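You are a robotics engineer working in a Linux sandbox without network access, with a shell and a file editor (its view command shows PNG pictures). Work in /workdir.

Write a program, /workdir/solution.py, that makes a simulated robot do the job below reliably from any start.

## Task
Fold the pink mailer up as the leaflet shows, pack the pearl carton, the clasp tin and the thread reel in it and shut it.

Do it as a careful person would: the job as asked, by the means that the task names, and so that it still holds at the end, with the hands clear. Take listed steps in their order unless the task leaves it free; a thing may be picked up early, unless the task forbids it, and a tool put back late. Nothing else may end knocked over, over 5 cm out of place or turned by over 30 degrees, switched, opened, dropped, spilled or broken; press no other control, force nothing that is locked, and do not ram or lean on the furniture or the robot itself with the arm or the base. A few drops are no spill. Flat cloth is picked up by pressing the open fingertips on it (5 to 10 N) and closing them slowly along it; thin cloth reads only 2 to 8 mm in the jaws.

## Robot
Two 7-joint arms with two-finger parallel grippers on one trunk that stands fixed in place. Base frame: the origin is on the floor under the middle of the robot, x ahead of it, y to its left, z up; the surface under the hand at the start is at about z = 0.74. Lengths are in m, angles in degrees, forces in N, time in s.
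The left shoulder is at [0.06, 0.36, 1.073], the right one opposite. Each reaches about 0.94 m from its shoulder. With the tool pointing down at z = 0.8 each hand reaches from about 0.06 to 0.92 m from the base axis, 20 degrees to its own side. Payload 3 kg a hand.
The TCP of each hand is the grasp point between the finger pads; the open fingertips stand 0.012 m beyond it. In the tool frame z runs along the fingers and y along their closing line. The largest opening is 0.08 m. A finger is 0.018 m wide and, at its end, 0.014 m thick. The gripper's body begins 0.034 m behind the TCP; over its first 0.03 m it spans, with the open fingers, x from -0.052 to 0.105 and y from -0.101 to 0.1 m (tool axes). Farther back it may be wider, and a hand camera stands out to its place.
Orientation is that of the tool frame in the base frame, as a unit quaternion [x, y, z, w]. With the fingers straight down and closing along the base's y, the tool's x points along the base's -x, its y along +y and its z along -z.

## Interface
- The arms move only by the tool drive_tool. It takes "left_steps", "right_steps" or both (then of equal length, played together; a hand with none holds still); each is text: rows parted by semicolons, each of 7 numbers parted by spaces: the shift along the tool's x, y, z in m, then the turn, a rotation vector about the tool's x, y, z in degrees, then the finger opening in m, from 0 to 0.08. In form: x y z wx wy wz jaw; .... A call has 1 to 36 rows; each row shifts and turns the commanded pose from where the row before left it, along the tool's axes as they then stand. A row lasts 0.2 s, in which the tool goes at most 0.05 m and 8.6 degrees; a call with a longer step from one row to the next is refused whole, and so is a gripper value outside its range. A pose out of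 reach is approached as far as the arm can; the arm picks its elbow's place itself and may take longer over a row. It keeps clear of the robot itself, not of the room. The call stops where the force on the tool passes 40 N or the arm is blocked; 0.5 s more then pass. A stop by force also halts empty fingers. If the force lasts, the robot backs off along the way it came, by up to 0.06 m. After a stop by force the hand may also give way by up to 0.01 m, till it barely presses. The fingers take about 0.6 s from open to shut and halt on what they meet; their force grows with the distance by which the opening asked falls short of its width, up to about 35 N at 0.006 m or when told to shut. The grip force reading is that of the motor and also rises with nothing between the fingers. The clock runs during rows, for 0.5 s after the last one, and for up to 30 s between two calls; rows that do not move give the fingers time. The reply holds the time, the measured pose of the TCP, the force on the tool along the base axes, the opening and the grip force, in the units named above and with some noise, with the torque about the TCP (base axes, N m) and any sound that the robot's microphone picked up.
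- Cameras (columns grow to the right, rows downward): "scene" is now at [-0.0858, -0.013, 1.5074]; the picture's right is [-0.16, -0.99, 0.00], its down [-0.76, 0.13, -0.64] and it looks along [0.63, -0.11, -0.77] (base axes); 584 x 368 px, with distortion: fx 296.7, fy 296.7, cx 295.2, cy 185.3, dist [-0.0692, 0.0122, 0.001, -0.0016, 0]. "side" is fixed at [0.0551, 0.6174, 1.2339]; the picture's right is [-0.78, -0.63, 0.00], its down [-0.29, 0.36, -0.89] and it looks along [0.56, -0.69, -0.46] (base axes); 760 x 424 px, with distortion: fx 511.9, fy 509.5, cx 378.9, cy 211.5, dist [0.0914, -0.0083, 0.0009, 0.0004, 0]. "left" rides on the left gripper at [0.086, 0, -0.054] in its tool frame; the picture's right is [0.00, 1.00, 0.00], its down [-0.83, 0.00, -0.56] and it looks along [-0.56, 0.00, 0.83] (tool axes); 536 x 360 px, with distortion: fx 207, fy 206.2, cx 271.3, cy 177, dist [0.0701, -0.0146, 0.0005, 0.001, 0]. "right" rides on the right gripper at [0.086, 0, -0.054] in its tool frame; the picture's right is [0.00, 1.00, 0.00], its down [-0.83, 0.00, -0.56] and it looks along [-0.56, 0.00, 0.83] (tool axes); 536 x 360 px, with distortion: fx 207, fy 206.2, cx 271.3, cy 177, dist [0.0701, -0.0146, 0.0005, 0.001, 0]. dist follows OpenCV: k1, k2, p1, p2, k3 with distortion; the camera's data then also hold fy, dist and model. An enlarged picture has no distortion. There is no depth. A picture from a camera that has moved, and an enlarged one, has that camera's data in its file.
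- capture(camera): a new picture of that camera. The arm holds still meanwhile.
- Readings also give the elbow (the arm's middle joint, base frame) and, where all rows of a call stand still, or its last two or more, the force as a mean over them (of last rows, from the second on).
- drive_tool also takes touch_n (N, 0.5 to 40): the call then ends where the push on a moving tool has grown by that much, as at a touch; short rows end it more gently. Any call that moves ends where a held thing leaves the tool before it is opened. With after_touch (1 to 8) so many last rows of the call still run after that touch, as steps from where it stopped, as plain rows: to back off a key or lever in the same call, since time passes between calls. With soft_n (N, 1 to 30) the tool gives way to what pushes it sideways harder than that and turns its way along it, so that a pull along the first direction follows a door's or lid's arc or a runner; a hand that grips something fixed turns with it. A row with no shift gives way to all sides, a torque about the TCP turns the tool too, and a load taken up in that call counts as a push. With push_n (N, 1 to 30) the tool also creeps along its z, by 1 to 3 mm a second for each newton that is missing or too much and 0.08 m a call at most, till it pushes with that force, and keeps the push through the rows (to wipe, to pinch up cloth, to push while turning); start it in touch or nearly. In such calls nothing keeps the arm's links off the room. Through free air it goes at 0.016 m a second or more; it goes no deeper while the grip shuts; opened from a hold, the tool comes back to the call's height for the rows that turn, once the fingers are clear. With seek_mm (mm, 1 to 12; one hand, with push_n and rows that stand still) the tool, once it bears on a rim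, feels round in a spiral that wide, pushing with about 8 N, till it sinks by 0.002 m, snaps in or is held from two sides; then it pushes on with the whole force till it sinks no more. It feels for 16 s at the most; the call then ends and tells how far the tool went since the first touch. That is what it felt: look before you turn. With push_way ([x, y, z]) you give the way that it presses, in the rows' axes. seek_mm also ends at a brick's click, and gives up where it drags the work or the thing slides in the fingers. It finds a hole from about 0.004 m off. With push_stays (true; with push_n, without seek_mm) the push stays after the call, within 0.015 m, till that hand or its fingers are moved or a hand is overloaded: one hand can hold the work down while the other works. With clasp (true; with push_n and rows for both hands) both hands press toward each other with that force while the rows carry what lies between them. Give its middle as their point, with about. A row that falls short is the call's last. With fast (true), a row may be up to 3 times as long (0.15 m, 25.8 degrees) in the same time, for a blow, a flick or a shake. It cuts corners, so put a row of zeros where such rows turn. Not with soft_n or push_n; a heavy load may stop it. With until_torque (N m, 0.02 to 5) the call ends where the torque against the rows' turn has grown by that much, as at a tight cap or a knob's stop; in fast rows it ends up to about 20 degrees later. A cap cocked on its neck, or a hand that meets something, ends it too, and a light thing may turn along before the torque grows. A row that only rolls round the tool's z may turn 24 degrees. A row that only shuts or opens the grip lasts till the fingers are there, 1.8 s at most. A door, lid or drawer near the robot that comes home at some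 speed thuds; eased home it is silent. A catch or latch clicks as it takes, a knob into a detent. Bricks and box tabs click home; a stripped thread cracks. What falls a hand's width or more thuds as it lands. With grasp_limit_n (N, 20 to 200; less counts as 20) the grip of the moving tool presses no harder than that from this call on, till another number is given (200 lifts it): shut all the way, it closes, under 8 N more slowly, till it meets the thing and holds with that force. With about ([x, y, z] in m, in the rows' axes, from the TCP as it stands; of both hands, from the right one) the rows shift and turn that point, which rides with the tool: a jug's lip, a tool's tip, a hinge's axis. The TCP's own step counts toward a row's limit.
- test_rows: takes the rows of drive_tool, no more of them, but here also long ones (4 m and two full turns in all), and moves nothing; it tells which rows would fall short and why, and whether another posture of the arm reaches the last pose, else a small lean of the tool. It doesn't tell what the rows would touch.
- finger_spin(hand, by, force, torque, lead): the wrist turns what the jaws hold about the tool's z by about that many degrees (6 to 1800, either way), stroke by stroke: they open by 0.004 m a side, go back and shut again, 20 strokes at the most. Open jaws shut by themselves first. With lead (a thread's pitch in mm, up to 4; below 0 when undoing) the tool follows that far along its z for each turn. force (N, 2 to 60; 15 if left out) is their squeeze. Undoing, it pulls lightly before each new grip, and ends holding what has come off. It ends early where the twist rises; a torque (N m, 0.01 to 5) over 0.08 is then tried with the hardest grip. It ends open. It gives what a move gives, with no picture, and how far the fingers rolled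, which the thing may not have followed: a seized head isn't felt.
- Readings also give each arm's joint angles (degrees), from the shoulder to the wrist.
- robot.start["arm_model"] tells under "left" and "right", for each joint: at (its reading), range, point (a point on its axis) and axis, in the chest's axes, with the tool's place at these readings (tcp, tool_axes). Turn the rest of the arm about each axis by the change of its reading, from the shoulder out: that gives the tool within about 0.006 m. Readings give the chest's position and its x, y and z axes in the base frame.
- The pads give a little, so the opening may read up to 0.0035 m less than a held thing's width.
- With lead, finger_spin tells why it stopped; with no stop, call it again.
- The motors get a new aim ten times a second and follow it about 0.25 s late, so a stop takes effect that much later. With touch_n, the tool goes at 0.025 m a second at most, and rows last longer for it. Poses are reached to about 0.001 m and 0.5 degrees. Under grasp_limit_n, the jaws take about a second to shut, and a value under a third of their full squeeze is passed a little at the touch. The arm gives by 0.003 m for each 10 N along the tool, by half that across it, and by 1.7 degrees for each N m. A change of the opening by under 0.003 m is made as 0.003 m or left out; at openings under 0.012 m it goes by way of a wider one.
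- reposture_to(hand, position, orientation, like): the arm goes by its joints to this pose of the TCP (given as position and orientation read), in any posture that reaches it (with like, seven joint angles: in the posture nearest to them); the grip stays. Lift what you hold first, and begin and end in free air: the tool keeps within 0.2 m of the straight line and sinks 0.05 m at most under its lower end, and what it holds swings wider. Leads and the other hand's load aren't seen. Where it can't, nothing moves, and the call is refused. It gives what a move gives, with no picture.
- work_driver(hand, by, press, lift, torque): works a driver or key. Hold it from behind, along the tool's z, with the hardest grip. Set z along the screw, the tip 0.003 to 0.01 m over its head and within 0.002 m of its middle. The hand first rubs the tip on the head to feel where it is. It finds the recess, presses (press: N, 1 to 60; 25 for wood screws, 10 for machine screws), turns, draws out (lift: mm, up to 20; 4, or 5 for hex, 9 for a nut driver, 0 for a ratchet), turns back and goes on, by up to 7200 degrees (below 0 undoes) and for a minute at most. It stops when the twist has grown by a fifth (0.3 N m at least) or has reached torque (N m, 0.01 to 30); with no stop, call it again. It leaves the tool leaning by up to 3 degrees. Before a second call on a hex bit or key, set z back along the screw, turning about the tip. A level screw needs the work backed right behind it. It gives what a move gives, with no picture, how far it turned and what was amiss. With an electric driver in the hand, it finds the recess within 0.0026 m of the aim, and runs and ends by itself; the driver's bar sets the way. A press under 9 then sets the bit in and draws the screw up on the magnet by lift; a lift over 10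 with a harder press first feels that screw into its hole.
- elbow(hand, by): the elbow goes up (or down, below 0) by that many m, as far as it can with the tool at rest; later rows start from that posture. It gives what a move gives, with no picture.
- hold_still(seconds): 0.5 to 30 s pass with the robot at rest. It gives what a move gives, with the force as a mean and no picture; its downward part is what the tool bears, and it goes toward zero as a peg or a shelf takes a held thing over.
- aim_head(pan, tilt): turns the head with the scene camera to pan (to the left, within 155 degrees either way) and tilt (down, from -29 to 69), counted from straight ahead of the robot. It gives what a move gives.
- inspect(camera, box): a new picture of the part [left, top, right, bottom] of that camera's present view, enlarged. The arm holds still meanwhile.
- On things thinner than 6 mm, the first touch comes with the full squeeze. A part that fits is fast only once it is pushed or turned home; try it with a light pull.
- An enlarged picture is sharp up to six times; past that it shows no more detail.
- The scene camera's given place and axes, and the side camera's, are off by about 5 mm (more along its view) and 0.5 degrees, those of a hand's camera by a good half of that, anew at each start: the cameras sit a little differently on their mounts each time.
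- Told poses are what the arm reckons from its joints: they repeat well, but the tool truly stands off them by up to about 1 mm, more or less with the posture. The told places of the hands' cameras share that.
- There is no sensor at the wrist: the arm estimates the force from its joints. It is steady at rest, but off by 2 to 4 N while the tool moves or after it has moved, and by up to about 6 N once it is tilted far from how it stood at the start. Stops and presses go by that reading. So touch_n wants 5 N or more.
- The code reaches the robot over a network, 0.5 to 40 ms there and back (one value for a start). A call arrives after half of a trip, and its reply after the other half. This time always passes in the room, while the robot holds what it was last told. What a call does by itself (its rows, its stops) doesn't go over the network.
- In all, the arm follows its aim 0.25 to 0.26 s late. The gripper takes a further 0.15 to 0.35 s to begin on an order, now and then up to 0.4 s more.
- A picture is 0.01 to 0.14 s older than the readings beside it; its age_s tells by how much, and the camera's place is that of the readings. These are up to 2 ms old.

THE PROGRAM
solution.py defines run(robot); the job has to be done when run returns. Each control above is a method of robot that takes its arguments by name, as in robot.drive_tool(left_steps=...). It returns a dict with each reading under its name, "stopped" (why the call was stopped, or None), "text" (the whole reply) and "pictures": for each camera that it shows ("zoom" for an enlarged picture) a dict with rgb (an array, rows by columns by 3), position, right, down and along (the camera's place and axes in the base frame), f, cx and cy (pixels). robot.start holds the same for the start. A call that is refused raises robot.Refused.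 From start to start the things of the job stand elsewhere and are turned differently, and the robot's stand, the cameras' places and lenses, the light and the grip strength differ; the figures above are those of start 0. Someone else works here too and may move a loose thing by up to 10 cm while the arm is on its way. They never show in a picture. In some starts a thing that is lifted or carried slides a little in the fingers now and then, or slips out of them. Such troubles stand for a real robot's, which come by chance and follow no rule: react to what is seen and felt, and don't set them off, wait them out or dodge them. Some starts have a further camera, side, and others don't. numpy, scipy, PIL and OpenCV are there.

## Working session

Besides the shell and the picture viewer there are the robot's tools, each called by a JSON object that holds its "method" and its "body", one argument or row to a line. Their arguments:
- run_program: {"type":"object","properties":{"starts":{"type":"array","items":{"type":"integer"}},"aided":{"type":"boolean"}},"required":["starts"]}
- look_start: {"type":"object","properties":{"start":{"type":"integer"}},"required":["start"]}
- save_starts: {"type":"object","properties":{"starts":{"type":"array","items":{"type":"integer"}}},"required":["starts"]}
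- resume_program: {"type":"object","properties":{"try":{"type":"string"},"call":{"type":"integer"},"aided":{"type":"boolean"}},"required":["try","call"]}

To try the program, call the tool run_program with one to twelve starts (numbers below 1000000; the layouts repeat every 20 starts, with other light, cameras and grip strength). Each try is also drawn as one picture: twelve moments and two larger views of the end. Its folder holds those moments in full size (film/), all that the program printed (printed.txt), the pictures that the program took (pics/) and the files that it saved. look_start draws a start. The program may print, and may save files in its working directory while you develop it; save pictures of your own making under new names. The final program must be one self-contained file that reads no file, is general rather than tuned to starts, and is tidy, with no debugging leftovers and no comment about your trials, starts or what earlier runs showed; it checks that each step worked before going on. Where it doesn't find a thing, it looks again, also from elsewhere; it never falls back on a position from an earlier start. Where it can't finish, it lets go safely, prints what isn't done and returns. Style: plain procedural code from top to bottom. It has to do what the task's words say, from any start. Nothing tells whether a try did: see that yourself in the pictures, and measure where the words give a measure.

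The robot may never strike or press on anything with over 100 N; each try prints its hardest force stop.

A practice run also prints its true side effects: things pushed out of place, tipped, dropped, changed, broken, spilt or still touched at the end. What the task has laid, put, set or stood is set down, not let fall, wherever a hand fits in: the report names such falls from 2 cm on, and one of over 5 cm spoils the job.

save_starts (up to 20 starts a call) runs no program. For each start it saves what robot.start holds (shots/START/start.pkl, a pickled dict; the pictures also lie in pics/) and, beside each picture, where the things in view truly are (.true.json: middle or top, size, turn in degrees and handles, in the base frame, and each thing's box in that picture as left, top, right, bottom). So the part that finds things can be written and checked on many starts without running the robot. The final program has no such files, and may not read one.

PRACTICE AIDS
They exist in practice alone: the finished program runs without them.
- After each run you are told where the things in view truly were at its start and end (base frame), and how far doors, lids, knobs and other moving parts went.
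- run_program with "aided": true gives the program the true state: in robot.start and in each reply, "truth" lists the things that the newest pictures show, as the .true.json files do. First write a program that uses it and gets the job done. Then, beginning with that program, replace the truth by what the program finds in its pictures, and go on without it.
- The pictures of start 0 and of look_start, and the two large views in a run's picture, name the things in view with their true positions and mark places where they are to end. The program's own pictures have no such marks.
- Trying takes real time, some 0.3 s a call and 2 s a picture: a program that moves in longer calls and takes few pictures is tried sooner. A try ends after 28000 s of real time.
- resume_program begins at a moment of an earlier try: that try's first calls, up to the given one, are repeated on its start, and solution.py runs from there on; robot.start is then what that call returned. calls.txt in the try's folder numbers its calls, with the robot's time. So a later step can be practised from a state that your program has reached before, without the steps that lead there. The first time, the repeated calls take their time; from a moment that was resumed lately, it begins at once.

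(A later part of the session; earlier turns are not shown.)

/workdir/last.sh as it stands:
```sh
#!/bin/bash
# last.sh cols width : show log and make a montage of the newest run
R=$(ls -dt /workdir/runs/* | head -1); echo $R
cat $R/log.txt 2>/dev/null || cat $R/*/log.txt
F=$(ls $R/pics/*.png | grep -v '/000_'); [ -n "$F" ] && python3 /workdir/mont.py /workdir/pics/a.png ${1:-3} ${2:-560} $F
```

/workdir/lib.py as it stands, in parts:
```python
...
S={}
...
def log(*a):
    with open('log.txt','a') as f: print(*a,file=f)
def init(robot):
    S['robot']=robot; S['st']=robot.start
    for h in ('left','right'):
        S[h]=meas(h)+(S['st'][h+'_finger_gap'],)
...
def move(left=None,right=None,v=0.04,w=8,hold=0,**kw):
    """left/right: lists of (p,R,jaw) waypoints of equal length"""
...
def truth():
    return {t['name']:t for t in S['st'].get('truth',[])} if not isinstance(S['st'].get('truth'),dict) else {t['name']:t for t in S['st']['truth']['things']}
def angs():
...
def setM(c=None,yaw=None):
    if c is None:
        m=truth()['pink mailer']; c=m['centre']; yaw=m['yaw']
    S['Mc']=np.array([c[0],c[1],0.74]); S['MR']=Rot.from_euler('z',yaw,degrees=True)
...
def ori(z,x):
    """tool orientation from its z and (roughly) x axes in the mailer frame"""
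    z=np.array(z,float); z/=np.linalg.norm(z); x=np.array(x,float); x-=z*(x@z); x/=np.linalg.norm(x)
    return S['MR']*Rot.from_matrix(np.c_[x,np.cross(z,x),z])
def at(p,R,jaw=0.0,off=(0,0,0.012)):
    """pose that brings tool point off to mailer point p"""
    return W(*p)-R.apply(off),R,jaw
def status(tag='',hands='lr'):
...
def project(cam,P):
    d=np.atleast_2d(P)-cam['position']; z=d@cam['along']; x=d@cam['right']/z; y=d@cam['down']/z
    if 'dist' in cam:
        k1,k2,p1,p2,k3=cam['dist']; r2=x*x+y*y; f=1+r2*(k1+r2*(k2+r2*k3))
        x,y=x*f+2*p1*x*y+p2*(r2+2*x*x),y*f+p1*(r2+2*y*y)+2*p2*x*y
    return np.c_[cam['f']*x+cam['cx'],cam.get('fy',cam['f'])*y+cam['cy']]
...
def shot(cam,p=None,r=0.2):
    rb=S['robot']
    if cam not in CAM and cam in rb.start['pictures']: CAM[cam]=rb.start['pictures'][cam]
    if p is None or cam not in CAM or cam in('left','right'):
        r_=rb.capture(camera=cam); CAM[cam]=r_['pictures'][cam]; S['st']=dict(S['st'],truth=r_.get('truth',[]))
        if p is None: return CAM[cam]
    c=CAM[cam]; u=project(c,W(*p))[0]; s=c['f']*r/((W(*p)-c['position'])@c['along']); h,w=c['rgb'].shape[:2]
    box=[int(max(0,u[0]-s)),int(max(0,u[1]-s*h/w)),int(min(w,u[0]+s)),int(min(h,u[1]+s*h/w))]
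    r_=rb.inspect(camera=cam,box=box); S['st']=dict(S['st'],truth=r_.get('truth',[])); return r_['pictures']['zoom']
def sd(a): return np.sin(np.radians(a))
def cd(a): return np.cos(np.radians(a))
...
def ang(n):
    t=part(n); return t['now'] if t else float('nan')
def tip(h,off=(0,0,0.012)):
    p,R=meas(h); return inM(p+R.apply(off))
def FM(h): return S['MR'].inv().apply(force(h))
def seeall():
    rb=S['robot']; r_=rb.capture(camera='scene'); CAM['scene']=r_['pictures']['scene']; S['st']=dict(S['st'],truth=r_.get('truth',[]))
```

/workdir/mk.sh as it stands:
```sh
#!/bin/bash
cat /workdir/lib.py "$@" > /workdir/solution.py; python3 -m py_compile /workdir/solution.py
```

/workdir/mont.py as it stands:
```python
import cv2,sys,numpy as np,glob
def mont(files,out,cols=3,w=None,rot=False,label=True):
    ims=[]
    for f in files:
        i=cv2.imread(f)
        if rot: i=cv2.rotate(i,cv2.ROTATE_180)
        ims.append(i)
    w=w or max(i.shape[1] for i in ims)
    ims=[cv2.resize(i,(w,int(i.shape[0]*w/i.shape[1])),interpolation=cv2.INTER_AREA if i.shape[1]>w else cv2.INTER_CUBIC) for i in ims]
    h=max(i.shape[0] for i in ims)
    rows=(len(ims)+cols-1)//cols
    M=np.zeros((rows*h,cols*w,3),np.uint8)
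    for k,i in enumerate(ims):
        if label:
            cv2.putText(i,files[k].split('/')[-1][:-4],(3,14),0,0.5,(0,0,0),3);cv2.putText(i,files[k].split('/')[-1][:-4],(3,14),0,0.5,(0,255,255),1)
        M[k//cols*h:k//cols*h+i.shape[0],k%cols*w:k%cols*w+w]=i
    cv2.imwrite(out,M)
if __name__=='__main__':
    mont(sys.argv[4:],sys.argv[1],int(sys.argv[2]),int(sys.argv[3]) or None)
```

```bash
cd /workdir; cat > exp/e12.py <<'EOF'
def run(robot):
    init(robot); setM()
    X=0.04; L=0.063
    Rr=ori([0,-0.5,-1],[0.001,1,0])
    H=lambda z: at((X-0.03,0.03,z),Rr,0.0,(0.009,0,0.012))
    move(left=at((-0.1,0.05,0.15),ori([0,0,-1],[-1,0,0]),0.0))
    move(left=H(0.1),right=at((X+0.1,-0.14,0.1),ori([0,0,-1],[0,-1,0]))); move(left=H(0.012),right=at((X,-0.15,0.1),ori([0,0,-1],[0,-1,0])),v=0.02)
    move(left=H(-0.003),v=0.002); status('down')
    FW=lambda: truth()['pink mailer front wall']['now']
    for tilt,z0 in ((0,-0.008),(0,-0.003),(0,-0.001),(0,0.0005),(8,0.0005),(-8,0.0),(-20,-0.003)):
        Rl=ori([0.0,sd(tilt),-cd(tilt)],[0,-1,0]); off=(-0.0087,0,0.012)
        P=lambda z,i: at((X,-0.117+i,z),Rl,0,off)
        setM(); move(right=P(0.005,-0.007),v=0.02,w=4); move(right=P(z0,-0.005),v=0.004); move(right=P(z0,-0.002),v=0.001,hold=2); f0=FM('right')
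        i=-0.002
        while i<0.012:
            i+=0.001; move(right=P(z0,i),hold=1)
            if (f0-FM('right'))[1]>5: break
        t0=tip('right',off); o='tilt %d z0 %.1f touch y %.1f a %.1f |'%(tilt,t0[2]*1000,t0[1]*1000,FW())
        for z in (0.001,0.002,0.003,0.004,0.006):
            move(right=P(z0+z,i+z*0.1),hold=1)
            o+=' %.1f>%.1f(%.0f)'%((tip('right',off)-t0)[2]*1000,L*sd(FW())*1000,(f0-FM('right'))[1])
        log(o); move(right=P(z0+0.002,i-0.002),v=0.002); move(right=P(z0,-0.007),v=0.002)
        move(right=P(0.008,-0.007)); move(right=P(0.008,0.004)); move(right=P(0.0025,0.004),v=0.002); move(right=P(0.008,0.004))
EOF
./mk.sh exp/e12.py
```

```text
(no output)
```

{"method": "resume_program", "body": {
  "try": "runs/017_start0",
  "call": 16,
  "aided": true
}}

```text
start 0: the program ran to its end; ended at 156 s after 129 calls; force stops 0; side effects: mailer is still touched; picture: runs/022_start0/film.png
truly, at the start (base frame, m): pink mailer middle [0.509, 0.07, 0.741], turned -86.0 degrees; pearl carton middle [0.628, -0.228, 0.759], turned -80.0 degrees; pink mailer inside top [0.513, 0.07, 0.743], turned -86.0 degrees; clasp tin middle [0.549, -0.242, 0.758], turned -84.0 degrees; thread reel middle [0.469, -0.242, 0.758], turned -84.0 degrees; beige project board middle [0.549, -0.237, 0.745], turned -84.0 degrees; pink mailer right inner wall middle [0.522, -0.119, 0.741], turned to 0.0 degrees (shut 90.0, open 0.0); pink mailer back wall middle [0.595, 0.075, 0.741], turned to -0.0 degrees (shut 90.0, open 0.0); pink mailer left back ear middle [0.586, 0.184, 0.741], turned to 0.0 degrees (shut 90.0, open 0.0); pink mailer right wall top middle [0.52, -0.085, 0.741], turned to 0.0 degrees (shut 90.0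, open 0.0); pink mailer left lid wing middle [0.672, 0.181, 0.741], turned to 0.0 degrees (shut 90.0, open 0.0); pink mailer left outer wall middle [0.501, 0.189, 0.741], turned to -0.0 degrees (shut 90.0, open 0.0); pink mailer lid middle [0.678, 0.081, 0.741], turned to -0.0 degrees (shut 90.0, open 0.0); teal t-shirt middle [0.706, -0.462, 0.776], its own corners (two of the hem, then the upper outer ends) [[0.71, -0.541, 0.745], [0.702, -0.469, 0.745], [0.804, -0.412, 0.745], [0.629, -0.516, 0.745]], the middle of its top edge [0.729, -0.378, 0.749], 20% lying open; pink mailer left wall top middle [0.499, 0.224, 0.741], turned to 0.0 degrees (shut 90.0, open 0.0); pink mailer right front ear middle [0.433, -0.045, 0.741], turned to -0.0 degrees (shut 90.0, open 0.0)
truly, at the end (base frame, m): pink mailer middle [0.386, 0.117, 0.741], turned -88.0 degrees; pearl carton middle [0.628, -0.228, 0.759], turned -80.0 degrees; pink mailer inside top [0.39, 0.117, 0.743], turned -88.0 degrees; clasp tin middle [0.549, -0.242, 0.758], turned -84.0 degrees; thread reel middle [0.469, -0.242, 0.758], turned -84.0 degrees; pink mailer front wall middle [0.301, 0.113, 0.742], turned to 0.4 degrees (shut 90.0, open 0.0); pink mailer back wall middle [0.472, 0.12, 0.741], turned to -0.0 degrees (shut 90.0, open 0.0); pink mailer right front ear middle [0.306, 0.005, 0.742], turned to 0.4 degrees (shut 90.0, open 0.0); pink mailer right outer wall middle [0.391, -0.003, 0.742], turned to 0.0 degrees (shut 90.0, open 0.0); pink mailer right back ear middle [0.474, 0.011, 0.742], turned to 0.0 degrees (shut 90.0, open 0.0); pink mailer left outer wall middle [0.381, 0.237, 0.742], turned to 0.0 degrees (shut 90.0, open 0.0); pink mailer left back ear middle [0.466, 0.229, 0.742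], turned to 0.0 degrees (shut 90.0, open 0.0); pink mailer lid middle [0.555, 0.123, 0.741], turned to 0.0 degrees (shut 90.0, open 0.0); pink mailer right wall top middle [0.392, -0.038, 0.742], turned to -0.0 degrees (shut 90.0, open 0.0); pink mailer left front ear middle [0.298, 0.222, 0.742], turned to 0.0 degrees (shut 90.0, open 0.0); pink mailer left wall top middle [0.38, 0.271, 0.742], turned to -0.0 degrees (shut 90.0, open 0.0)
truly, parts that move: pink mailer right inner wall turns from 90 (shut) to 0 (open) degrees: 0 at the start, 0 to 0 on the way, -0 at the end; pink mailer back wall turns from 90 (shut) to 0 (open) degrees: -0 at the start, -0 to -0 on the way, -0 at the end; pink mailer left back ear turns from 90 (shut) to 0 (open) degrees: 0 at the start, 0 to 0 on the way, 0 at the end; pink mailer right wall top turns from 90 (shut) to 0 (open) degrees: 0 at the start, 0 to 0 on the way, -0 at the end; pink mailer left lid wing turns from 90 (shut) to 0 (open) degrees: 0 at the start, 0 to 0 on the way, 0 at the end; pink mailer left outer wall turns from 90 (shut) to 0 (open) degrees: -0 at the start, -0 to -0 on the way, 0 at the end; pink mailer lid turns from 90 (shut) to 0 (open) degrees: -0 at the start, -0 to -0 on the way, 0 at the end; pink mailer left wall top turns from 90 (shut) to 0 (open) degrees: 0 at the start, 0 to 0 on the way, -0 at the end
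```

```bash
cd /workdir; ./last.sh 2 700
```

```text
/workdir/runs/022_start0
down      l[8.5 21.9 6.9] F[-8 -0 17] r[39.7 -150.8 100.1] F[-1 -1 -1] M(1 -0 1 y0 t0)
tilt 0 z0 -7.9 touch y -117.7 a -0.0 | -0.0>-0.0(5) 0.9>0.9(5) 1.7>1.6(5) 3.3>3.0(5) 4.9>1.9(5)
tilt 0 z0 -3.0 touch y -117.2 a -0.0 | 0.4>0.4(5) 0.9>0.8(5) 2.4>2.3(5) 2.5>2.4(7) 5.1>5.1(7)
tilt 0 z0 -0.7 touch y -118.0 a -0.0 | 0.9>0.8(5) 1.2>1.1(5) 1.5>1.4(5) 3.1>1.6(5) 5.0>3.6(5)
tilt 0 z0 0.9 touch y -117.5 a 0.0 | 0.3>0.2(7) 1.6>1.6(8) 1.8>1.9(8) 3.4>3.3(7) 5.5>5.3(7)
tilt 8 z0 1.3 touch y -117.6 a -0.0 | 0.8>-0.0(5) 2.0>-0.0(0) 3.0>-0.0(0) 4.1>-0.0(-0) 5.8>-0.0(-0)
tilt -8 z0 0.9 touch y -117.5 a -0.0 | 0.0>-0.0(7) 0.8>0.5(7) 1.7>2.0(7) 1.9>2.2(7) 4.4>4.1(6)
tilt -20 z0 -2.0 touch y -118.6 a -0.0 | 0.6>-0.0(7) 1.3>-0.0(6) 2.6>-0.0(6) 3.0>-0.0(6) 6.1>-0.0(1)ls: cannot access '/workdir/runs/022_start0/pics/*.png': No such file or directory
```

```bash
cd /workdir; tail -5 runs/019_start0/calls.txt; cat > exp/e13.py <<'EOF'
def run(robot):
    init(robot); setM()
    X=0.025; L=0.063
    Rh=ori([0.4,0,-1],[-1,0,0])
    H=lambda z: at((-0.19,0,z),Rh,0.06,(0.0087,0,0.012))
    p=S['left']; move(left=(p[0]+[0,0,0.05],p[1],0.0),v=0.01)
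    move(left=[H(0.08),H(0.012)]); move(left=H(-0.001),v=0.002); status('down')
    FW=lambda: ang('front wall')
    Rl=ori([0.0,0,-1],[0,-1,0])
    def Q(th,i=0.001):
        if th>90:
            r=0.052
            return at((X,-0.054-(r*cd(th)+0.0015*sd(th))-0.009,r*sd(th)+0.0015-0.0015*cd(th)),Rl)
        return at((X,-0.054-(L*cd(th)+0.0015*sd(th))-0.009+i,L*sd(th)-0.011),Rl)
    a=60
    for tgt in (150,165,175):
        setM()
        move(right=[Q(t) for t in np.arange(a,tgt+2.5,5)],hold=2); status('at %d'%tgt)
        if tgt==175: shot('side',(0,-0.02,0.02),0.15)
        move(right=[Q(t) for t in np.arange(tgt,60,-5)],hold=2); status('back','r'); a=65
    shot('side',(0,-0.02,0.02),0.15)
EOF
./mk.sh exp/e13.py
```

```text
152 192.7 s drive_tool
153 193.6 s drive_tool
154 204.1 s hold_still
155 204.1 s capture
156 204.2 s inspect
```

{"method": "resume_program", "body": {
  "try": "runs/019_start0",
  "call": 138,
  "aided": true
}}

```text
start 0: the program ran to its end; ended at 185 s after 6 calls; force stops 0; side effects: none; picture: runs/023_start0/film.png
truly, at the start (base frame, m): pink mailer middle [0.509, 0.07, 0.741], turned -86.0 degrees; pearl carton middle [0.628, -0.228, 0.759], turned -80.0 degrees; pink mailer inside top [0.513, 0.07, 0.743], turned -86.0 degrees; clasp tin middle [0.549, -0.242, 0.758], turned -84.0 degrees; thread reel middle [0.469, -0.242, 0.758], turned -84.0 degrees; beige project board middle [0.549, -0.237, 0.745], turned -84.0 degrees; pink mailer right inner wall middle [0.522, -0.119, 0.741], turned to 0.0 degrees (shut 90.0, open 0.0); pink mailer back wall middle [0.595, 0.075, 0.741], turned to -0.0 degrees (shut 90.0, open 0.0); pink mailer left back ear middle [0.586, 0.184, 0.741], turned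 to 0.0 degrees (shut 90.0, open 0.0); pink mailer right wall top middle [0.52, -0.085, 0.741], turned to 0.0 degrees (shut 90.0, open 0.0); pink mailer left lid wing middle [0.672, 0.181, 0.741], turned to 0.0 degrees (shut 90.0, open 0.0); pink mailer left outer wall middle [0.501, 0.189, 0.741], turned to -0.0 degrees (shut 90.0, open 0.0); pink mailer lid middle [0.678, 0.081, 0.741], turned to -0.0 degrees (shut 90.0, open 0.0); teal t-shirt middle [0.706, -0.462, 0.776], its own corners (two of the hem, then the upper outer ends) [[0.71, -0.541, 0.745], [0.702, -0.469, 0.745], [0.804, -0.412, 0.745], [0.629, -0.516, 0.745]], the middle of its top edge [0.729, -0.378, 0.749], 20% lying open; pink mailer left wall top middle [0.499, 0.224, 0.741], turned to 0.0 degrees (shut 90.0, open 0.0); pink mailer right front ear middle [0.433, -0.045, 0.741], turned to -0.0 degrees (shut 90.0, open 0.0)
truly, at the end (base frame, m): pink mailer middle [0.44, 0.12, 0.742], turned -84.0 degrees; pearl carton middle [0.628, -0.228, 0.759], turned -80.0 degrees; pink mailer inside top [0.444, 0.12, 0.743], turned -84.0 degrees; clasp tin middle [0.549, -0.242, 0.758], turned -84.0 degrees; thread reel middle [0.469, -0.242, 0.758], turned -84.0 degrees; pink mailer front wall middle [0.374, 0.113, 0.77], turned to 66.0 degrees (shut 90.0, open 0.0); pink mailer right front ear middle [0.386, 0.005, 0.769], turned to 0.0 degrees (shut 90.0, open 0.0); pink mailer left front ear middle [0.363, 0.221, 0.769], turned to 0.0 degrees (shut 90.0, open 0.0); pink mailer left inner wall middle [0.421, 0.308, 0.742], turned to -0.0 degrees (shut 90.0, open 0.0); pink mailer left wall top middle [0.424, 0.274, 0.742], turned to -0.0 degrees (shut 90.0, open 0.0); pink mailer left outer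 wall middle [0.428, 0.239, 0.742], turned to 0.0 degrees (shut 90.0, open 0.0); pink mailer right outer wall middle [0.453, 0.001, 0.742], turned to 0.0 degrees (shut 90.0, open 0.0); pink mailer right wall top middle [0.456, -0.034, 0.742], turned to -0.0 degrees (shut 90.0, open 0.0); pink mailer left back ear middle [0.513, 0.237, 0.742], turned to 0.0 degrees (shut 90.0, open 0.0); pink mailer back wall middle [0.526, 0.129, 0.742], turned to -0.0 degrees (shut 90.0, open 0.0); pink mailer right inner wall middle [0.46, -0.068, 0.742], turned to -0.0 degrees (shut 90.0, open 0.0)
truly, parts that move: pink mailer right inner wall turns from 90 (shut) to 0 (open) degrees: 0 at the start, 0 to 0 on the way, -0 at the end; pink mailer back wall turns from 90 (shut) to 0 (open) degrees: -0 at the start, -0 to 4.9 on the way, -0 at the end; pink mailer left back ear turns from 90 (shut) to 0 (open) degrees: 0 at the start, 0 to 0 on the way, 0 at the end; pink mailer right wall top turns from 90 (shut) to 0 (open) degrees: 0 at the start, 0 to 0 on the way, -0 at the end; pink mailer left lid wing turns from 90 (shut) to 0 (open) degrees: 0 at the start, 0 to 0 on the way, 0 at the end; pink mailer left outer wall turns from 90 (shut) to 0 (open) degrees: -0 at the start, -0 to 0.9 on the way, 0 at the end; pink mailer lid turns from 90 (shut) to 0 (open) degrees: -0 at the start, -0 to -0 on the way, -0 at the end; pink mailer left wall top turns from 90 (shut) to 0 (open) degrees: 0 at the start, 0 to 0 on the way, -0 at the end
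```

```bash
cd /workdir; ./last.sh 2 700
```

```text
/workdir/runs/023_start0
NOTE left hand out of reach, approached as far as the arm can: row 12 (row 12: the arm would meet the robot's body; short by 0.014 m and 6.0 degrees)
abort     l[-169.8 0.9 75.7] F[-0 -0 1] g60.0 r[38.3 -36.1 44.2] F[-2 -1 0] FW=66 M(-1 53 2 y4 t0)
```

```bash
cd /workdir; cat > topview.py <<'EOF'
import pickle,numpy as np,cv2,sys
exec(open('lib.py').read())
ims=[]
for s in range(20):
    st=pickle.load(open(f'shots/{s}/start.pkl','rb')); c=st['pictures']['scene']
    xs=np.arange(1.15,0.15,-0.003); ys=np.arange(0.7,-0.55,-0.003)
    X,Y=np.meshgrid(xs,ys,indexing='ij'); P=np.c_[X.ravel(),Y.ravel(),np.full(X.size,0.74)]
    u=project(c,P).astype(np.float32).reshape(*X.shape,2)
    im=cv2.remap(np.ascontiguousarray(c['rgb'][:,:,::-1]),u[...,0],u[...,1],cv2.INTER_LINEAR)
    for x in (0.3,0.5,0.7,0.9): cv2.line(im,(0,int((1.15-x)/.003)),(im.shape[1],int((1.15-x)/.003)),(0,160,0),1)
    for y in (0,0.4): cv2.line(im,(int((0.7-y)/.003),0),(int((0.7-y)/.003),im.shape[0]),(0,160,0),1)
    cv2.putText(im,str(s)+(' S' if 'side' in st['pictures'] else ''),(5,25),0,0.8,(0,0,255),2); ims.append(im)
cv2.imwrite('pics/a.png',np.vstack([np.hstack(ims[i:i+5]) for i in range(0,20,5)]))
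print(st.keys()); print(st['arm_model'])
EOF
python3 topview.py
```

```text
dict_keys(['stopped', 'text', 'clock', 'left_position', 'left_orientation', 'left_contact_force', 'left_torque', 'left_finger_gap', 'left_grip_force', 'left_joint angles', 'left_elbow', 'right_position', 'right_orientation', 'right_contact_force', 'right_torque', 'right_finger_gap', 'right_grip_force', 'right_joint angles', 'right_elbow', 'chest position', 'chest axes', 'head pan, tilt', 'pictures', 'arm_model'])
{'left': {'at': [13.27, 12.64, 5.26, 107.29, -1.33, 60.14, 19.1], 'range': [[-164.0, 164.0], [-99.0, 99.0], [-164.0, 164.0], [6.0, 174.0], [-164.0, 164.0], [-33.0, 179.0], [-209.0, 119.0]], 'point': [[0.06, 0.36, 0.0], [0.06, 0.36, 0.0], [0.1273, 0.3441, 0.3083], [0.2036, 0.3183, 0.2904], [0.5577, 0.1979, 0.1706], [0.5577, 0.1979, 0.1706], [0.6409, 0.1692, 0.0635]], 'axis': [[0.0, 0.0, -1.0], [0.2296, 0.9733, 0.0], [-0.2131, 0.0503, -0.9757], [0.3157, 0.9486, -0.0201], [-0.8195, 0.2833, 0.4982], [0.3268, 0.9451, 0.0001], [0.0002, -0.0002, 1.0]], 'slides': [False, False, False, False, False, False, False], 'tcp': [0.6409, 0.1692, -0.0365], 'tool_axes': [[-1.0, -0.0004, 0.0002], [-0.0004, 1.0, 0.0002], [-0.0002, 0.0002, -1.0]]}, 'right': {'at': [6.84, -23.9, 5.4, 149.3, 2.84, 54.67, 10.39], 'range': [[-164.0, 164.0], [-99.0, 99.0], [-164.0, 164.0], [6.0, 174.0], [-164.0, 164.0], [-33.0, 179.0], [-209.0, 119.0]], 'point': [[0.06, -0.36, 0.0], [0.06, -0.36, 0.0], [-0.0671, -0.3753, 0.2889], [0.0065, -0.3586, 0.3222], [0.3607, -0.2908, 0.1665], [0.3607, -0.2908, 0.1665], [0.447, -0.2751, 0.0593]], 'axis': [[0.0, 0.0, 1.0], [-0.1192, 0.9929, 0.0], [-0.4023, -0.0483, 0.9143], [-0.2041, 0.9782, -0.0381], [0.8015, 0.1446, -0.5803], [-0.176, 0.9844, 0.0022], [-0.0027, 0.0017, -1.0]], 'slides': [False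, False, False, False, False, False, False], 'tcp': [0.4467, -0.2749, -0.0407], 'tool_axes': [[-1.0, 0.0044, 0.0027], [0.0044, 1.0, 0.0017], [-0.0027, 0.0017, -1.0]]}}
```

View /workdir/pics/a.png

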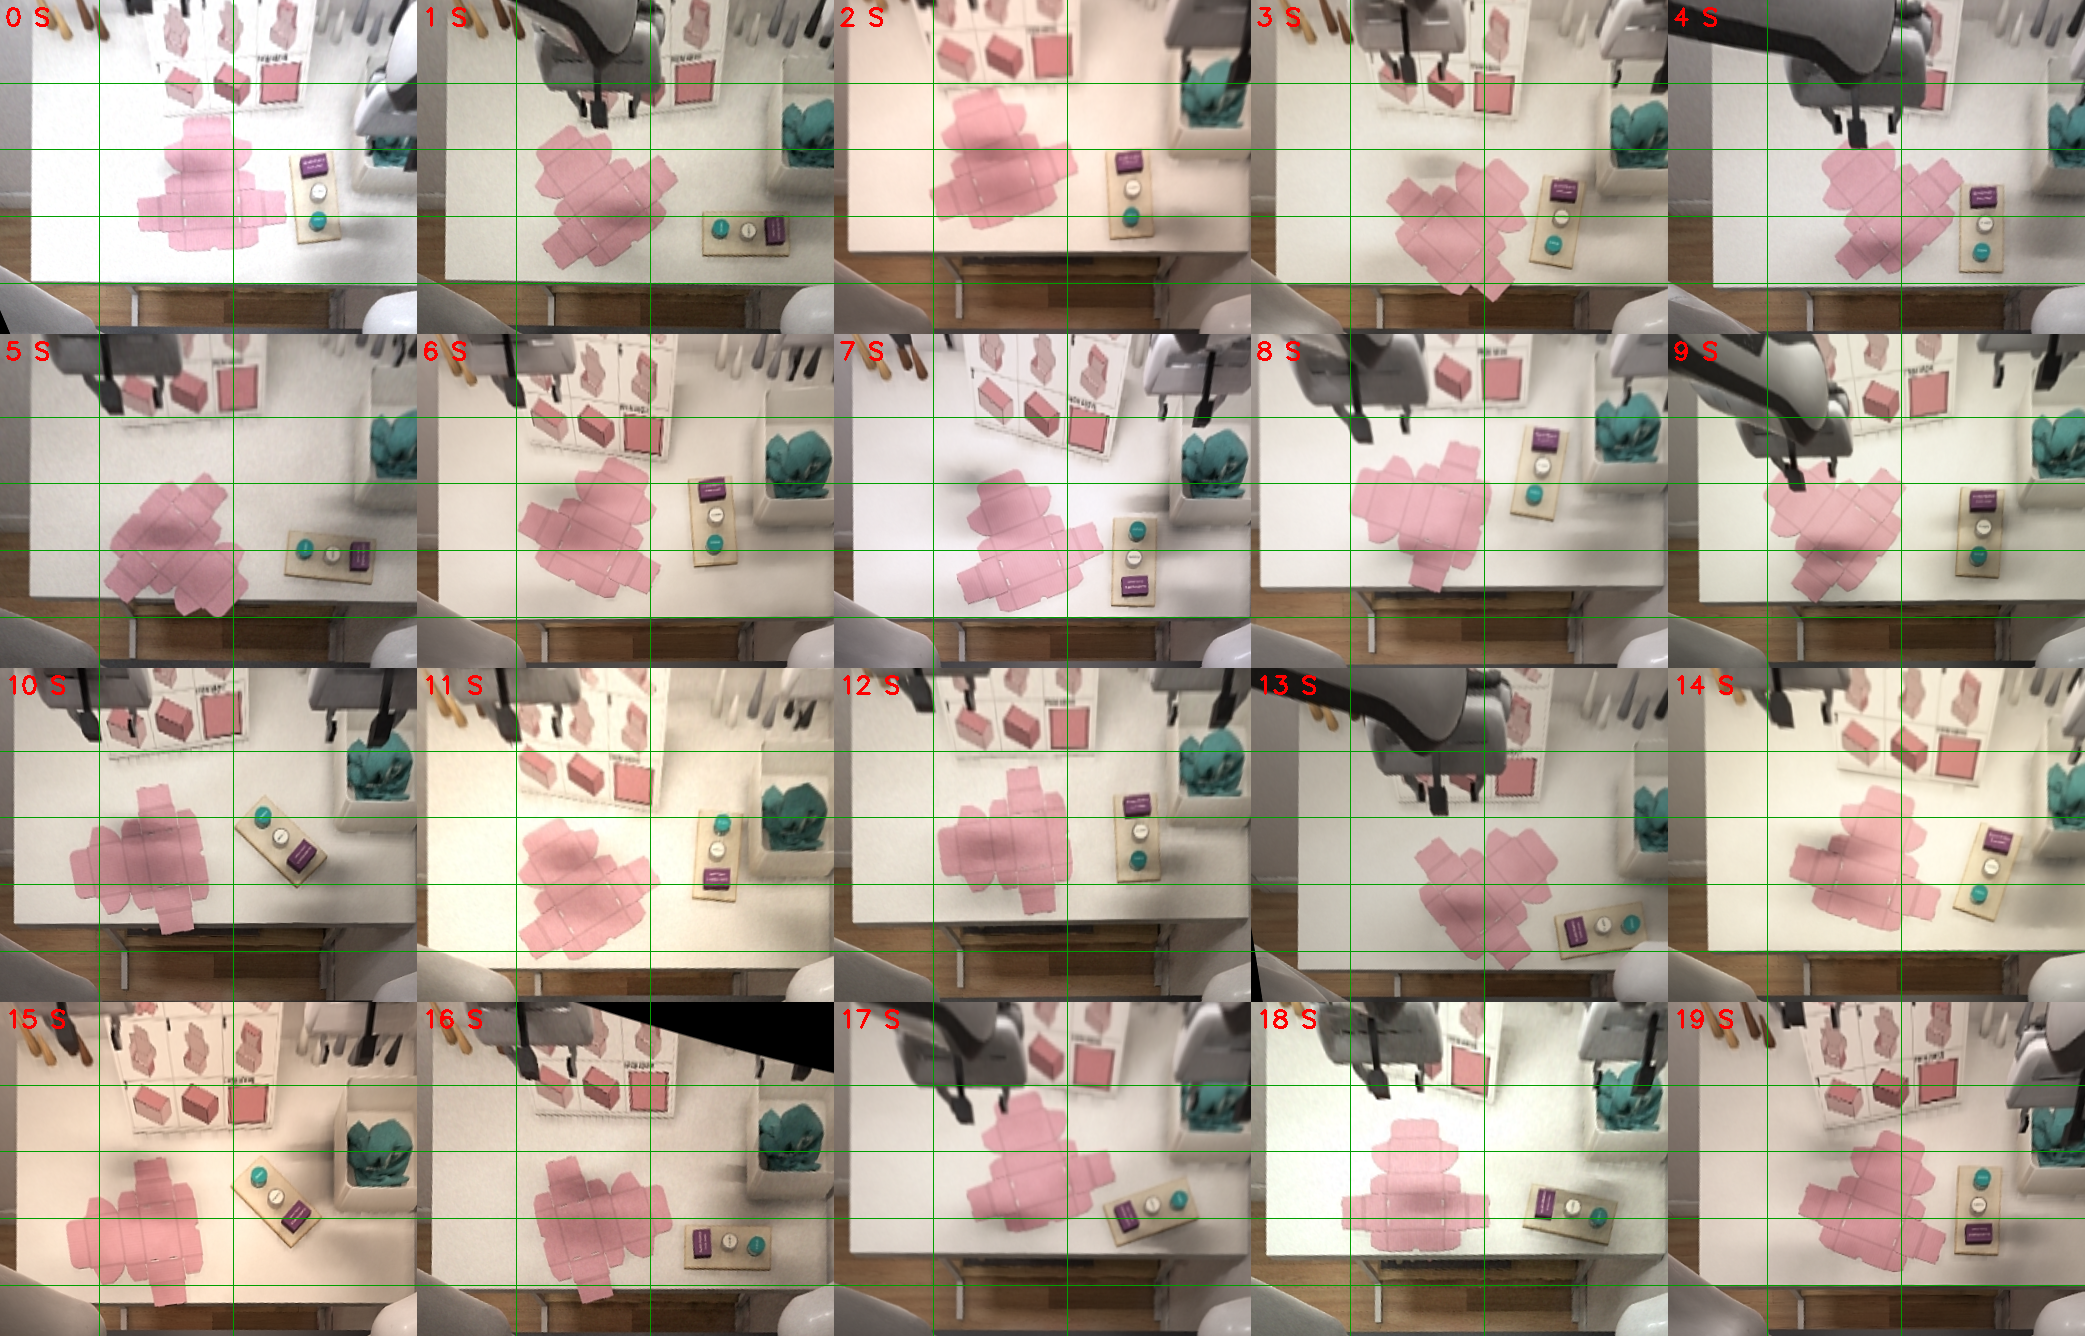

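```bash
cd /workdir; cat > exp/e14.py <<'EOF'
def run(robot):
    init(robot); setM()
    Rr=ori([0,0,-1],[1,0,0]); t=3.5; Rl=ori([sd(t),0,-cd(t)],[0,1,0])
    sgn=np.sign(Rl.apply([0,1,0])@S['MR'].apply([-1,0,0]))
    move(left=at((-0.3,-0.1,0.3),Rl,0.08),right=at((0.25,-0.1,0.3),Rr,0.08))
    seeall(); log(len(truth()),sgn)
    E=-0.217; off=(0,0.04*sgn,0.012)
    P=lambda x,z: at((x,0,z),Rl,0.08,off)
    H=lambda z,x=0.03: at((x,0,z),Rr,0.075)
    move(left=P(E-0.01,0.03),right=H(0.03))
    for tag,press,inward,v in (('A',0.004,0.15,0.002),('B',0.002,0.15,0.002),('C',0.003,0.1,0.004),('D',0.003,0.2,0.004)):
        setM(); move(left=P(E-0.004,0.010),right=H(0.008),v=0.01)
        move(left=P(E-0.004,0.0012),right=H(0.003-press),v=0.002,hold=1); status(tag+' down')
        i=0.003
        move(left=P(E+i,0.0012),v=0.002,hold=1)
        log('  in',(tip('left',off)*1000).round(1),FM('left').round(0))
        for z in (0.003,0.006,0.010,0.015,0.020,0.03):
            move(left=P(E+i+0.132-np.sqrt(0.132**2-z*z)+inward*z,z),v=v)
            log('  z',(tip('left',off)*1000).round(1),FM('left').round(0),angs())
        p=S['left']; move(left=(p[0]+S['MR'].apply([-0.02,0,0]),p[1],0.08),v=0.005); move(right=H(0.01),v=0.004)
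EOF
./mk.sh exp/e14.py
```

```text
(no output)
```

{"method": "run_program", "body": {
  "starts": [0],
  "aided": true
}}

```text
start 0: the program ran to its end; ended at 59 s after 47 calls; force stops 0; side effects: none; picture: runs/024_start0/film.png
truly, at the start (base frame, m): pink mailer middle [0.509, 0.07, 0.741], turned -86.0 degrees; pearl carton middle [0.628, -0.228, 0.759], turned -80.0 degrees; pink mailer inside top [0.513, 0.07, 0.743], turned -86.0 degrees; clasp tin middle [0.549, -0.242, 0.758], turned -84.0 degrees; thread reel middle [0.469, -0.242, 0.758], turned -84.0 degrees; beige project board middle [0.549, -0.237, 0.745], turned -84.0 degrees; pink mailer right inner wall middle [0.522, -0.119, 0.741], turned to 0.0 degrees (shut 90.0, open 0.0); pink mailer back wall middle [0.595, 0.075, 0.741], turned to -0.0 degrees (shut 90.0, open 0.0); pink mailer left back ear middle [0.586, 0.184, 0.741], turned to 0.0 degrees (shut 90.0, open 0.0); pink mailer right wall top middle [0.52, -0.085, 0.741], turned to 0.0 degrees (shut 90.0, open 0.0); pink mailer left lid wing middle [0.672, 0.181, 0.741], turned to 0.0 degrees (shut 90.0, open 0.0); pink mailer left outer wall middle [0.501, 0.189, 0.741], turned to -0.0 degrees (shut 90.0, open 0.0); pink mailer lid middle [0.678, 0.081, 0.741], turned to -0.0 degrees (shut 90.0, open 0.0); teal t-shirt middle [0.706, -0.462, 0.776], its own corners (two of the hem, then the upper outer ends) [[0.71, -0.541, 0.745], [0.702, -0.469, 0.745], [0.804, -0.412, 0.745], [0.629, -0.516, 0.745]], the middle of its top edge [0.729, -0.378, 0.749], 20% lying open; pink mailer left wall top middle [0.499, 0.224, 0.741], turned to 0.0 degrees (shut 90.0, open 0.0); pink mailer right front ear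 middle [0.433, -0.045, 0.741], turned to -0.0 degrees (shut 90.0, open 0.0)
truly, at the end (base frame, m): pink mailer middle [0.512, 0.056, 0.742], turned -85.0 degrees; pearl carton middle [0.628, -0.228, 0.759], turned -80.0 degrees; pink mailer inside top [0.516, 0.056, 0.743], turned -85.0 degrees; clasp tin middle [0.549, -0.242, 0.758], turned -84.0 degrees; thread reel middle [0.469, -0.242, 0.758], turned -84.0 degrees; pink mailer left inner wall middle [0.497, 0.245, 0.742], turned to 0.2 degrees (shut 90.0, open 0.0); pink mailer left wall top middle [0.5, 0.21, 0.742], turned to 0.0 degrees (shut 90.0, open 0.0); pink mailer left outer wall middle [0.503, 0.176, 0.742], turned to 0.0 degrees (shut 90.0, open 0.0); pink mailer front wall middle [0.427, 0.049, 0.742], turned to 0.0 degrees (shut 90.0, open 0.0); pink mailer back wall middle [0.598, 0.063, 0.742], turned to -0.0 degrees (shut 90.0, open 0.0); pink mailer right outer wall middle [0.522, -0.064, 0.742], turned to 0.0 degrees (shut 90.0, open 0.0); pink mailer right front ear middle [0.437, -0.059, 0.742], turned to 0.0 degrees (shut 90.0, open 0.0); pink mailer right back ear middle [0.605, -0.046, 0.742], turned to 0.0 degrees (shut 90.0, open 0.0); pink mailer left back ear middle [0.587, 0.171, 0.742], turned to 0.0 degrees (shut 90.0, open 0.0); pink mailer left front ear middle [0.42, 0.158, 0.742], turned to 0.0 degrees (shut 90.0, open 0.0); pink mailer right wall top middle [0.524, -0.098, 0.742], turned to 0.0 degrees (shut 90.0, open 0.0)
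truly, parts that move: pink mailer right inner wall turns from 90 (shut) to 0 (open) degrees: 0 at the start, 0 to 0 on the way, 0 at the end; pink mailer back wall turns from 90 (shut) to 0 (open) degrees: -0 at the start, -0 to -0 on the way, -0 at the end; pink mailer left back ear turns from 90 (shut) to 0 (open) degrees: 0 at the start, 0 to 0 on the way, 0 at the end; pink mailer right wall top turns from 90 (shut) to 0 (open) degrees: 0 at the start, 0 to 0 on the way, 0 at the end; pink mailer left lid wing turns from 90 (shut) to 0 (open) degrees: 0 at the start, 0 to 0 on the way, 0 at the end; pink mailer left outer wall turns from 90 (shut) to 0 (open) degrees: -0 at the start, -0 to 6 on the way, 0 at the end; pink mailer lid turns from 90 (shut) to 0 (open) degrees: -0 at the start, -0 to -0 on the way, -0 at the end; pink mailer left wall top turns from 90 (shut) to 0 (open) degrees: 0 at the start, -0.3 to 12 on the way, 0 at the end
```

```bash
cd /workdir; ./last.sh 2 700
```

```text
/workdir/runs/024_start0
16 -1.0
A down    l[-181.6 0.6 3.6] F[-3 0 -1] g80.0 r[30.0 0.1 2.9] F[2 -4 12] g75.0 M(0 1 1 y0 t0)
  in [-216.7    0.4    0.7] [-8. -1.  0.]
  z [-216.4    0.3    2.5] [-7.  0. -0.] LOW=1 M(1 1 1 y0 t0)
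  z [-215.5    0.2    5.5] [-9.  0. -2.] LOW=2 M(1 1 1 y0 t0)
  z [-214.9    0.3    9.4] [-6. -4.  0.] LIW=2 LOW=2 LWT=2 M(2 1 1 y0 t0)
  z [-213.2    0.2   15.1] [-9. -1. -1.] LIW=4 LOW=2 LWT=4 M(3 2 1 y0 t0)
  z [-212.3    0.4   20.4] [-9.  2.  2.] LIW=7 LOW=2 LWT=7 M(3 2 1 y0 t0)
  z [-205.7   -0.1   29.9] [-3. -1. -1.] M(3 2 1 y0 t0)
B down    l[-181.6 0.3 3.0] F[-5 -1 3] g80.0 r[30.1 -0.1 3.1] F[-0 -0 7] g75.0 M(0 0 1 y0 t0)
  in [-215.9    0.1    0.6] [-9. -2.  2.]
  z [-215.2    0.2    1.4] [-7. -1. -0.] M(2 1 1 y0 t0)
  z [-214.1   -0.1    4.5] [-7. -2. -0.] LOW=1 M(3 1 1 y0 t0)
  z [-213.3    0.4    9.4] [-7. -1. -1.] LIW=2 LOW=2 LWT=2 M(4 1 1 y0 t0)
  z [-211.     0.1   14. ] [-3. -2.  0.] LIW=1 LWT=1 M(4 1 1 y0 t0)
  z [-209.5    0.2   19.3] [-3. -1.  1.] LIW=1 LWT=1 M(4 1 1 y0 t0)
  z [-205.8   -0.1   28.7] [-4. -1. -2.] LIW=1 LWT=1 M(4 1 1 y0 t0)
C down    l[-181.3 0.5 2.8] F[-4 1 3] g80.0 r[29.8 -0.2 2.7] F[1 -2 11] g74.9 LIW=1 LWT=1 M(0 0 1 y0 t0)
  in [-217.1    0.3    0.6] [-9.  0.  5.]
  z [-215.4    0.     0.6] [-7.  0. -1.] LIW=1 LWT=1 M(2 1 1 y0 t0)
  z [-214.8    0.3    3.5] [-7.  0. -1.] LIW=1 LOW=2 LWT=1 M(2 1 1 y0 t0)
  z [-214.2    0.2    8.7] [-7.  2.  1.] LIW=2 LOW=3 LWT=2 M(3 1 1 y0 t0)
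  z [-213.7    0.2   12.8] [-10.  -3.   0.] LIW=3 LOW=3 LWT=3 M(3 1 1 y0 t0)
  z [-212.3    0.2   18.3] [-9.  1.  0.] LIW=5 LOW=4 LWT=5 M(3 1 1 y0 t0)
  z [-208.6    0.5   28.6] [-5.  0.  1.] LIW=8 LOW=6 LWT=8 M(4 1 1 y0 t0)
D down    l[-181.7 -0.1 2.9] F[-5 -0 5] g80.0 r[29.8 0.2 2.6] F[2 -3 10] g75.0 M(0 0 1 y0 t0)
  in [-217.9    0.2    0.8] [-11.  -3.   4.]
  z [-215.6   -0.3    1. ] [-8. -1. -1.] M(2 1 1 y1 t0)
  z [-214.9    0.1    3.4] [-8. -1. -0.] LOW=1 M(2 1 1 y1 t0)
  z [-213.8    0.     8.3] [-9.  0.  1.] LIW=1 LOW=2 LWT=1 M(3 1 1 y0 t0)
  z [-212.8    0.1   13. ] [-9.  1.  0.] LIW=2 LOW=3 LWT=3 M(4 1 1 y0 t0)
  z [-211.4   -0.2   18.5] [-9. -1. -1.] LIW=5 LOW=3 LWT=5 M(4 1 1 y1 t0)
  z [-207.7   -0.1   28.1] [-10.   2.   2.] LIW=12 LWT=12 M(4 1 1 y1 t0)
```

```bash
cd /workdir; cat > exp/e13.py <<'EOF'
def run(robot):
    init(robot); setM()
    X=0.03; L=0.063
    Rr=ori([0,-0.5,-1],[0.001,1,0])
    H=lambda z: at((X-0.01,0.11,z),Rr,0.0,(0.009,0,0.012))
    p=S['left']; move(left=(p[0]+[0,0,0.02],p[1],0.0),v=0.01)
    move(left=H(0.012)); move(left=H(-0.001),v=0.002); status('down')
    Rl=ori([0.0,0,-1],[0,-1,0])
    def Q(th,i=0.001):
        if th>90:
            r=0.052
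            return at((X,-0.054-(r*cd(th)+0.0015*sd(th))-0.009,r*sd(th)+0.0015-0.0015*cd(th)),Rl)
        return at((X,-0.054-(L*cd(th)+0.0015*sd(th))-0.009+i,L*sd(th)-0.011),Rl)
    a=60
    for tgt in (150,165,177):
        setM()
        move(right=[Q(t) for t in np.r_[np.arange(a,tgt,5),tgt]],hold=2); status('at %d'%tgt)
        if tgt>170: shot('side',(0,-0.02,0.02),0.15)
        move(right=[Q(t) for t in np.arange(tgt,60,-5)],hold=2); status('back','r'); a=65
    shot('side',(0,-0.02,0.02),0.15)
EOF
./mk.sh exp/e13.py
```

```text
(no output)
```

{"method": "resume_program", "body": {
  "try": "runs/019_start0",
  "call": 154,
  "aided": true
}}

```text
start 0: the program ran to its end; ended at 222 s after 10 calls; force stops 1, the hardest at 54 N; side effects: mailer front is still touched; mailer back is still touched; picture: runs/025_start0/film.png
truly, at the start (base frame, m): pink mailer middle [0.509, 0.07, 0.741], turned -86.0 degrees; pearl carton middle [0.628, -0.228, 0.759], turned -80.0 degrees; pink mailer inside top [0.513, 0.07, 0.743], turned -86.0 degrees; clasp tin middle [0.549, -0.242, 0.758], turned -84.0 degrees; thread reel middle [0.469, -0.242, 0.758], turned -84.0 degrees; beige project board middle [0.549, -0.237, 0.745], turned -84.0 degrees; pink mailer right inner wall middle [0.522, -0.119, 0.741], turned to 0.0 degrees (shut 90.0, open 0.0); pink mailer back wall middle [0.595, 0.075, 0.741], turned to -0.0 degrees (shut 90.0, open 0.0); pink mailer left back ear middle [0.586, 0.184, 0.741], turned to 0.0 degrees (shut 90.0, open 0.0); pink mailer right wall top middle [0.52, -0.085, 0.741], turned to 0.0 degrees (shut 90.0, open 0.0); pink mailer left lid wing middle [0.672, 0.181, 0.741], turned to 0.0 degrees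 (shut 90.0, open 0.0); pink mailer left outer wall middle [0.501, 0.189, 0.741], turned to -0.0 degrees (shut 90.0, open 0.0); pink mailer lid middle [0.678, 0.081, 0.741], turned to -0.0 degrees (shut 90.0, open 0.0); teal t-shirt middle [0.706, -0.462, 0.776], its own corners (two of the hem, then the upper outer ends) [[0.71, -0.541, 0.745], [0.702, -0.469, 0.745], [0.804, -0.412, 0.745], [0.629, -0.516, 0.745]], the middle of its top edge [0.729, -0.378, 0.749], 20% lying open; pink mailer left wall top middle [0.499, 0.224, 0.741], turned to 0.0 degrees (shut 90.0, open 0.0); pink mailer right front ear middle [0.433, -0.045, 0.741], turned to -0.0 degrees (shut 90.0, open 0.0)
truly, at the end (base frame, m): pink mailer middle [0.393, 0.114, 0.741], turned -87.0 degrees; pearl carton middle [0.628, -0.228, 0.759], turned -80.0 degrees; pink mailer inside top [0.397, 0.115, 0.743], turned -87.0 degrees; clasp tin middle [0.549, -0.242, 0.758], turned -84.0 degrees; thread reel middle [0.469, -0.242, 0.758], turned -84.0 degrees; pink mailer back wall middle [0.478, 0.119, 0.741], turned to -0.0 degrees (shut 90.0, open 0.0); pink mailer front wall middle [0.364, 0.113, 0.76], turned to 143.1 degrees (shut 90.0, open 0.0); pink mailer lid middle [0.562, 0.123, 0.741], turned to 0.0 degrees (shut 90.0, open 0.0); pink mailer right front ear middle [0.365, 0.005, 0.765], turned to -16.3 degrees (shut 90.0, open 0.0); pink mailer right back ear middle [0.482, 0.01, 0.741], turned to 0.1 degrees (shut 90.0, open 0.0); pink mailer right outer wall middle [0.399, -0.006, 0.741], turned to 0.0 degrees (shut 90.0, open 0.0); pink mailer left back ear middle [0.471, 0.227, 0.741], turned to 0.1 degrees (shut 90.0, open 0.0); pink mailer left front ear middle [0.353, 0.22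, 0.765], turned to -16.3 degrees (shut 90.0, open 0.0); pink mailer left lid wing middle [0.557, 0.223, 0.742], turned to 0.1 degrees (shut 90.0, open 0.0); pink mailer right wall top middle [0.401, -0.04, 0.741], turned to 0.0 degrees (shut 90.0, open 0.0); pink mailer tuck flap middle [0.642, 0.127, 0.742], turned to -0.0 degrees (shut 90.0, open 0.0)
truly, parts that move: pink mailer right inner wall turns from 90 (shut) to 0 (open) degrees: 0 at the start, 0 to 0 on the way, -0 at the end; pink mailer back wall turns from 90 (shut) to 0 (open) degrees: -0 at the start, -0 to -0 on the way, -0 at the end; pink mailer left back ear turns from 90 (shut) to 0 (open) degrees: 0 at the start, 0 to 0.1 on the way, 0.1 at the end; pink mailer right wall top turns from 90 (shut) to 0 (open) degrees: 0 at the start, 0 to 0 on the way, 0 at the end; pink mailer left lid wing turns from 90 (shut) to 0 (open) degrees: 0 at the start, 0 to 0.1 on the way, 0.1 at the end; pink mailer left outer wall turns from 90 (shut) to 0 (open) degrees: -0 at the start, -0 to 0.7 on the way, 0 at the end; pink mailer lid turns from 90 (shut) to 0 (open) degrees: -0 at the start, -0 to -0 on the way, 0 at the end; pink mailer left wall top turns from 90 (shut) to 0 (open) degrees: 0 at the start, 0 to 0 on the way, -0 at the end
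```

```bash
cd /workdir; ./last.sh 2 700
```

```text
/workdir/runs/025_start0
down      l[19.7 99.3 7.4] F[-11 -10 29] r[38.0 -96.9 43.4] F[-1 -1 1] FW=69 M(-0 -1 2 y0 t0)
at 150    l[20.0 101.8 7.1] F[-8 -8 30] r[27.7 -21.4 33.8] F[-1 -10 13] FW=142 LFE=-10 M(1 1 1 y0 t0) RFE=-10
back      r[30.2 -90.0 46.5] F[-1 -1 0] FW=78 LFE=-1 M(1 1 2 y0 t0) RFE=-1
STOP stopped in row 23 (right hand): the force on the tool passed its limit at 54 N (the readin
abort     l[19.3 103.9 7.3] F[-3 2 5] r[25.5 -18.1 32.8] F[-2 -2 7] g9.5 FW=143 LFE=-17 M(2 6 1 y1 t0) RFE=-17
```

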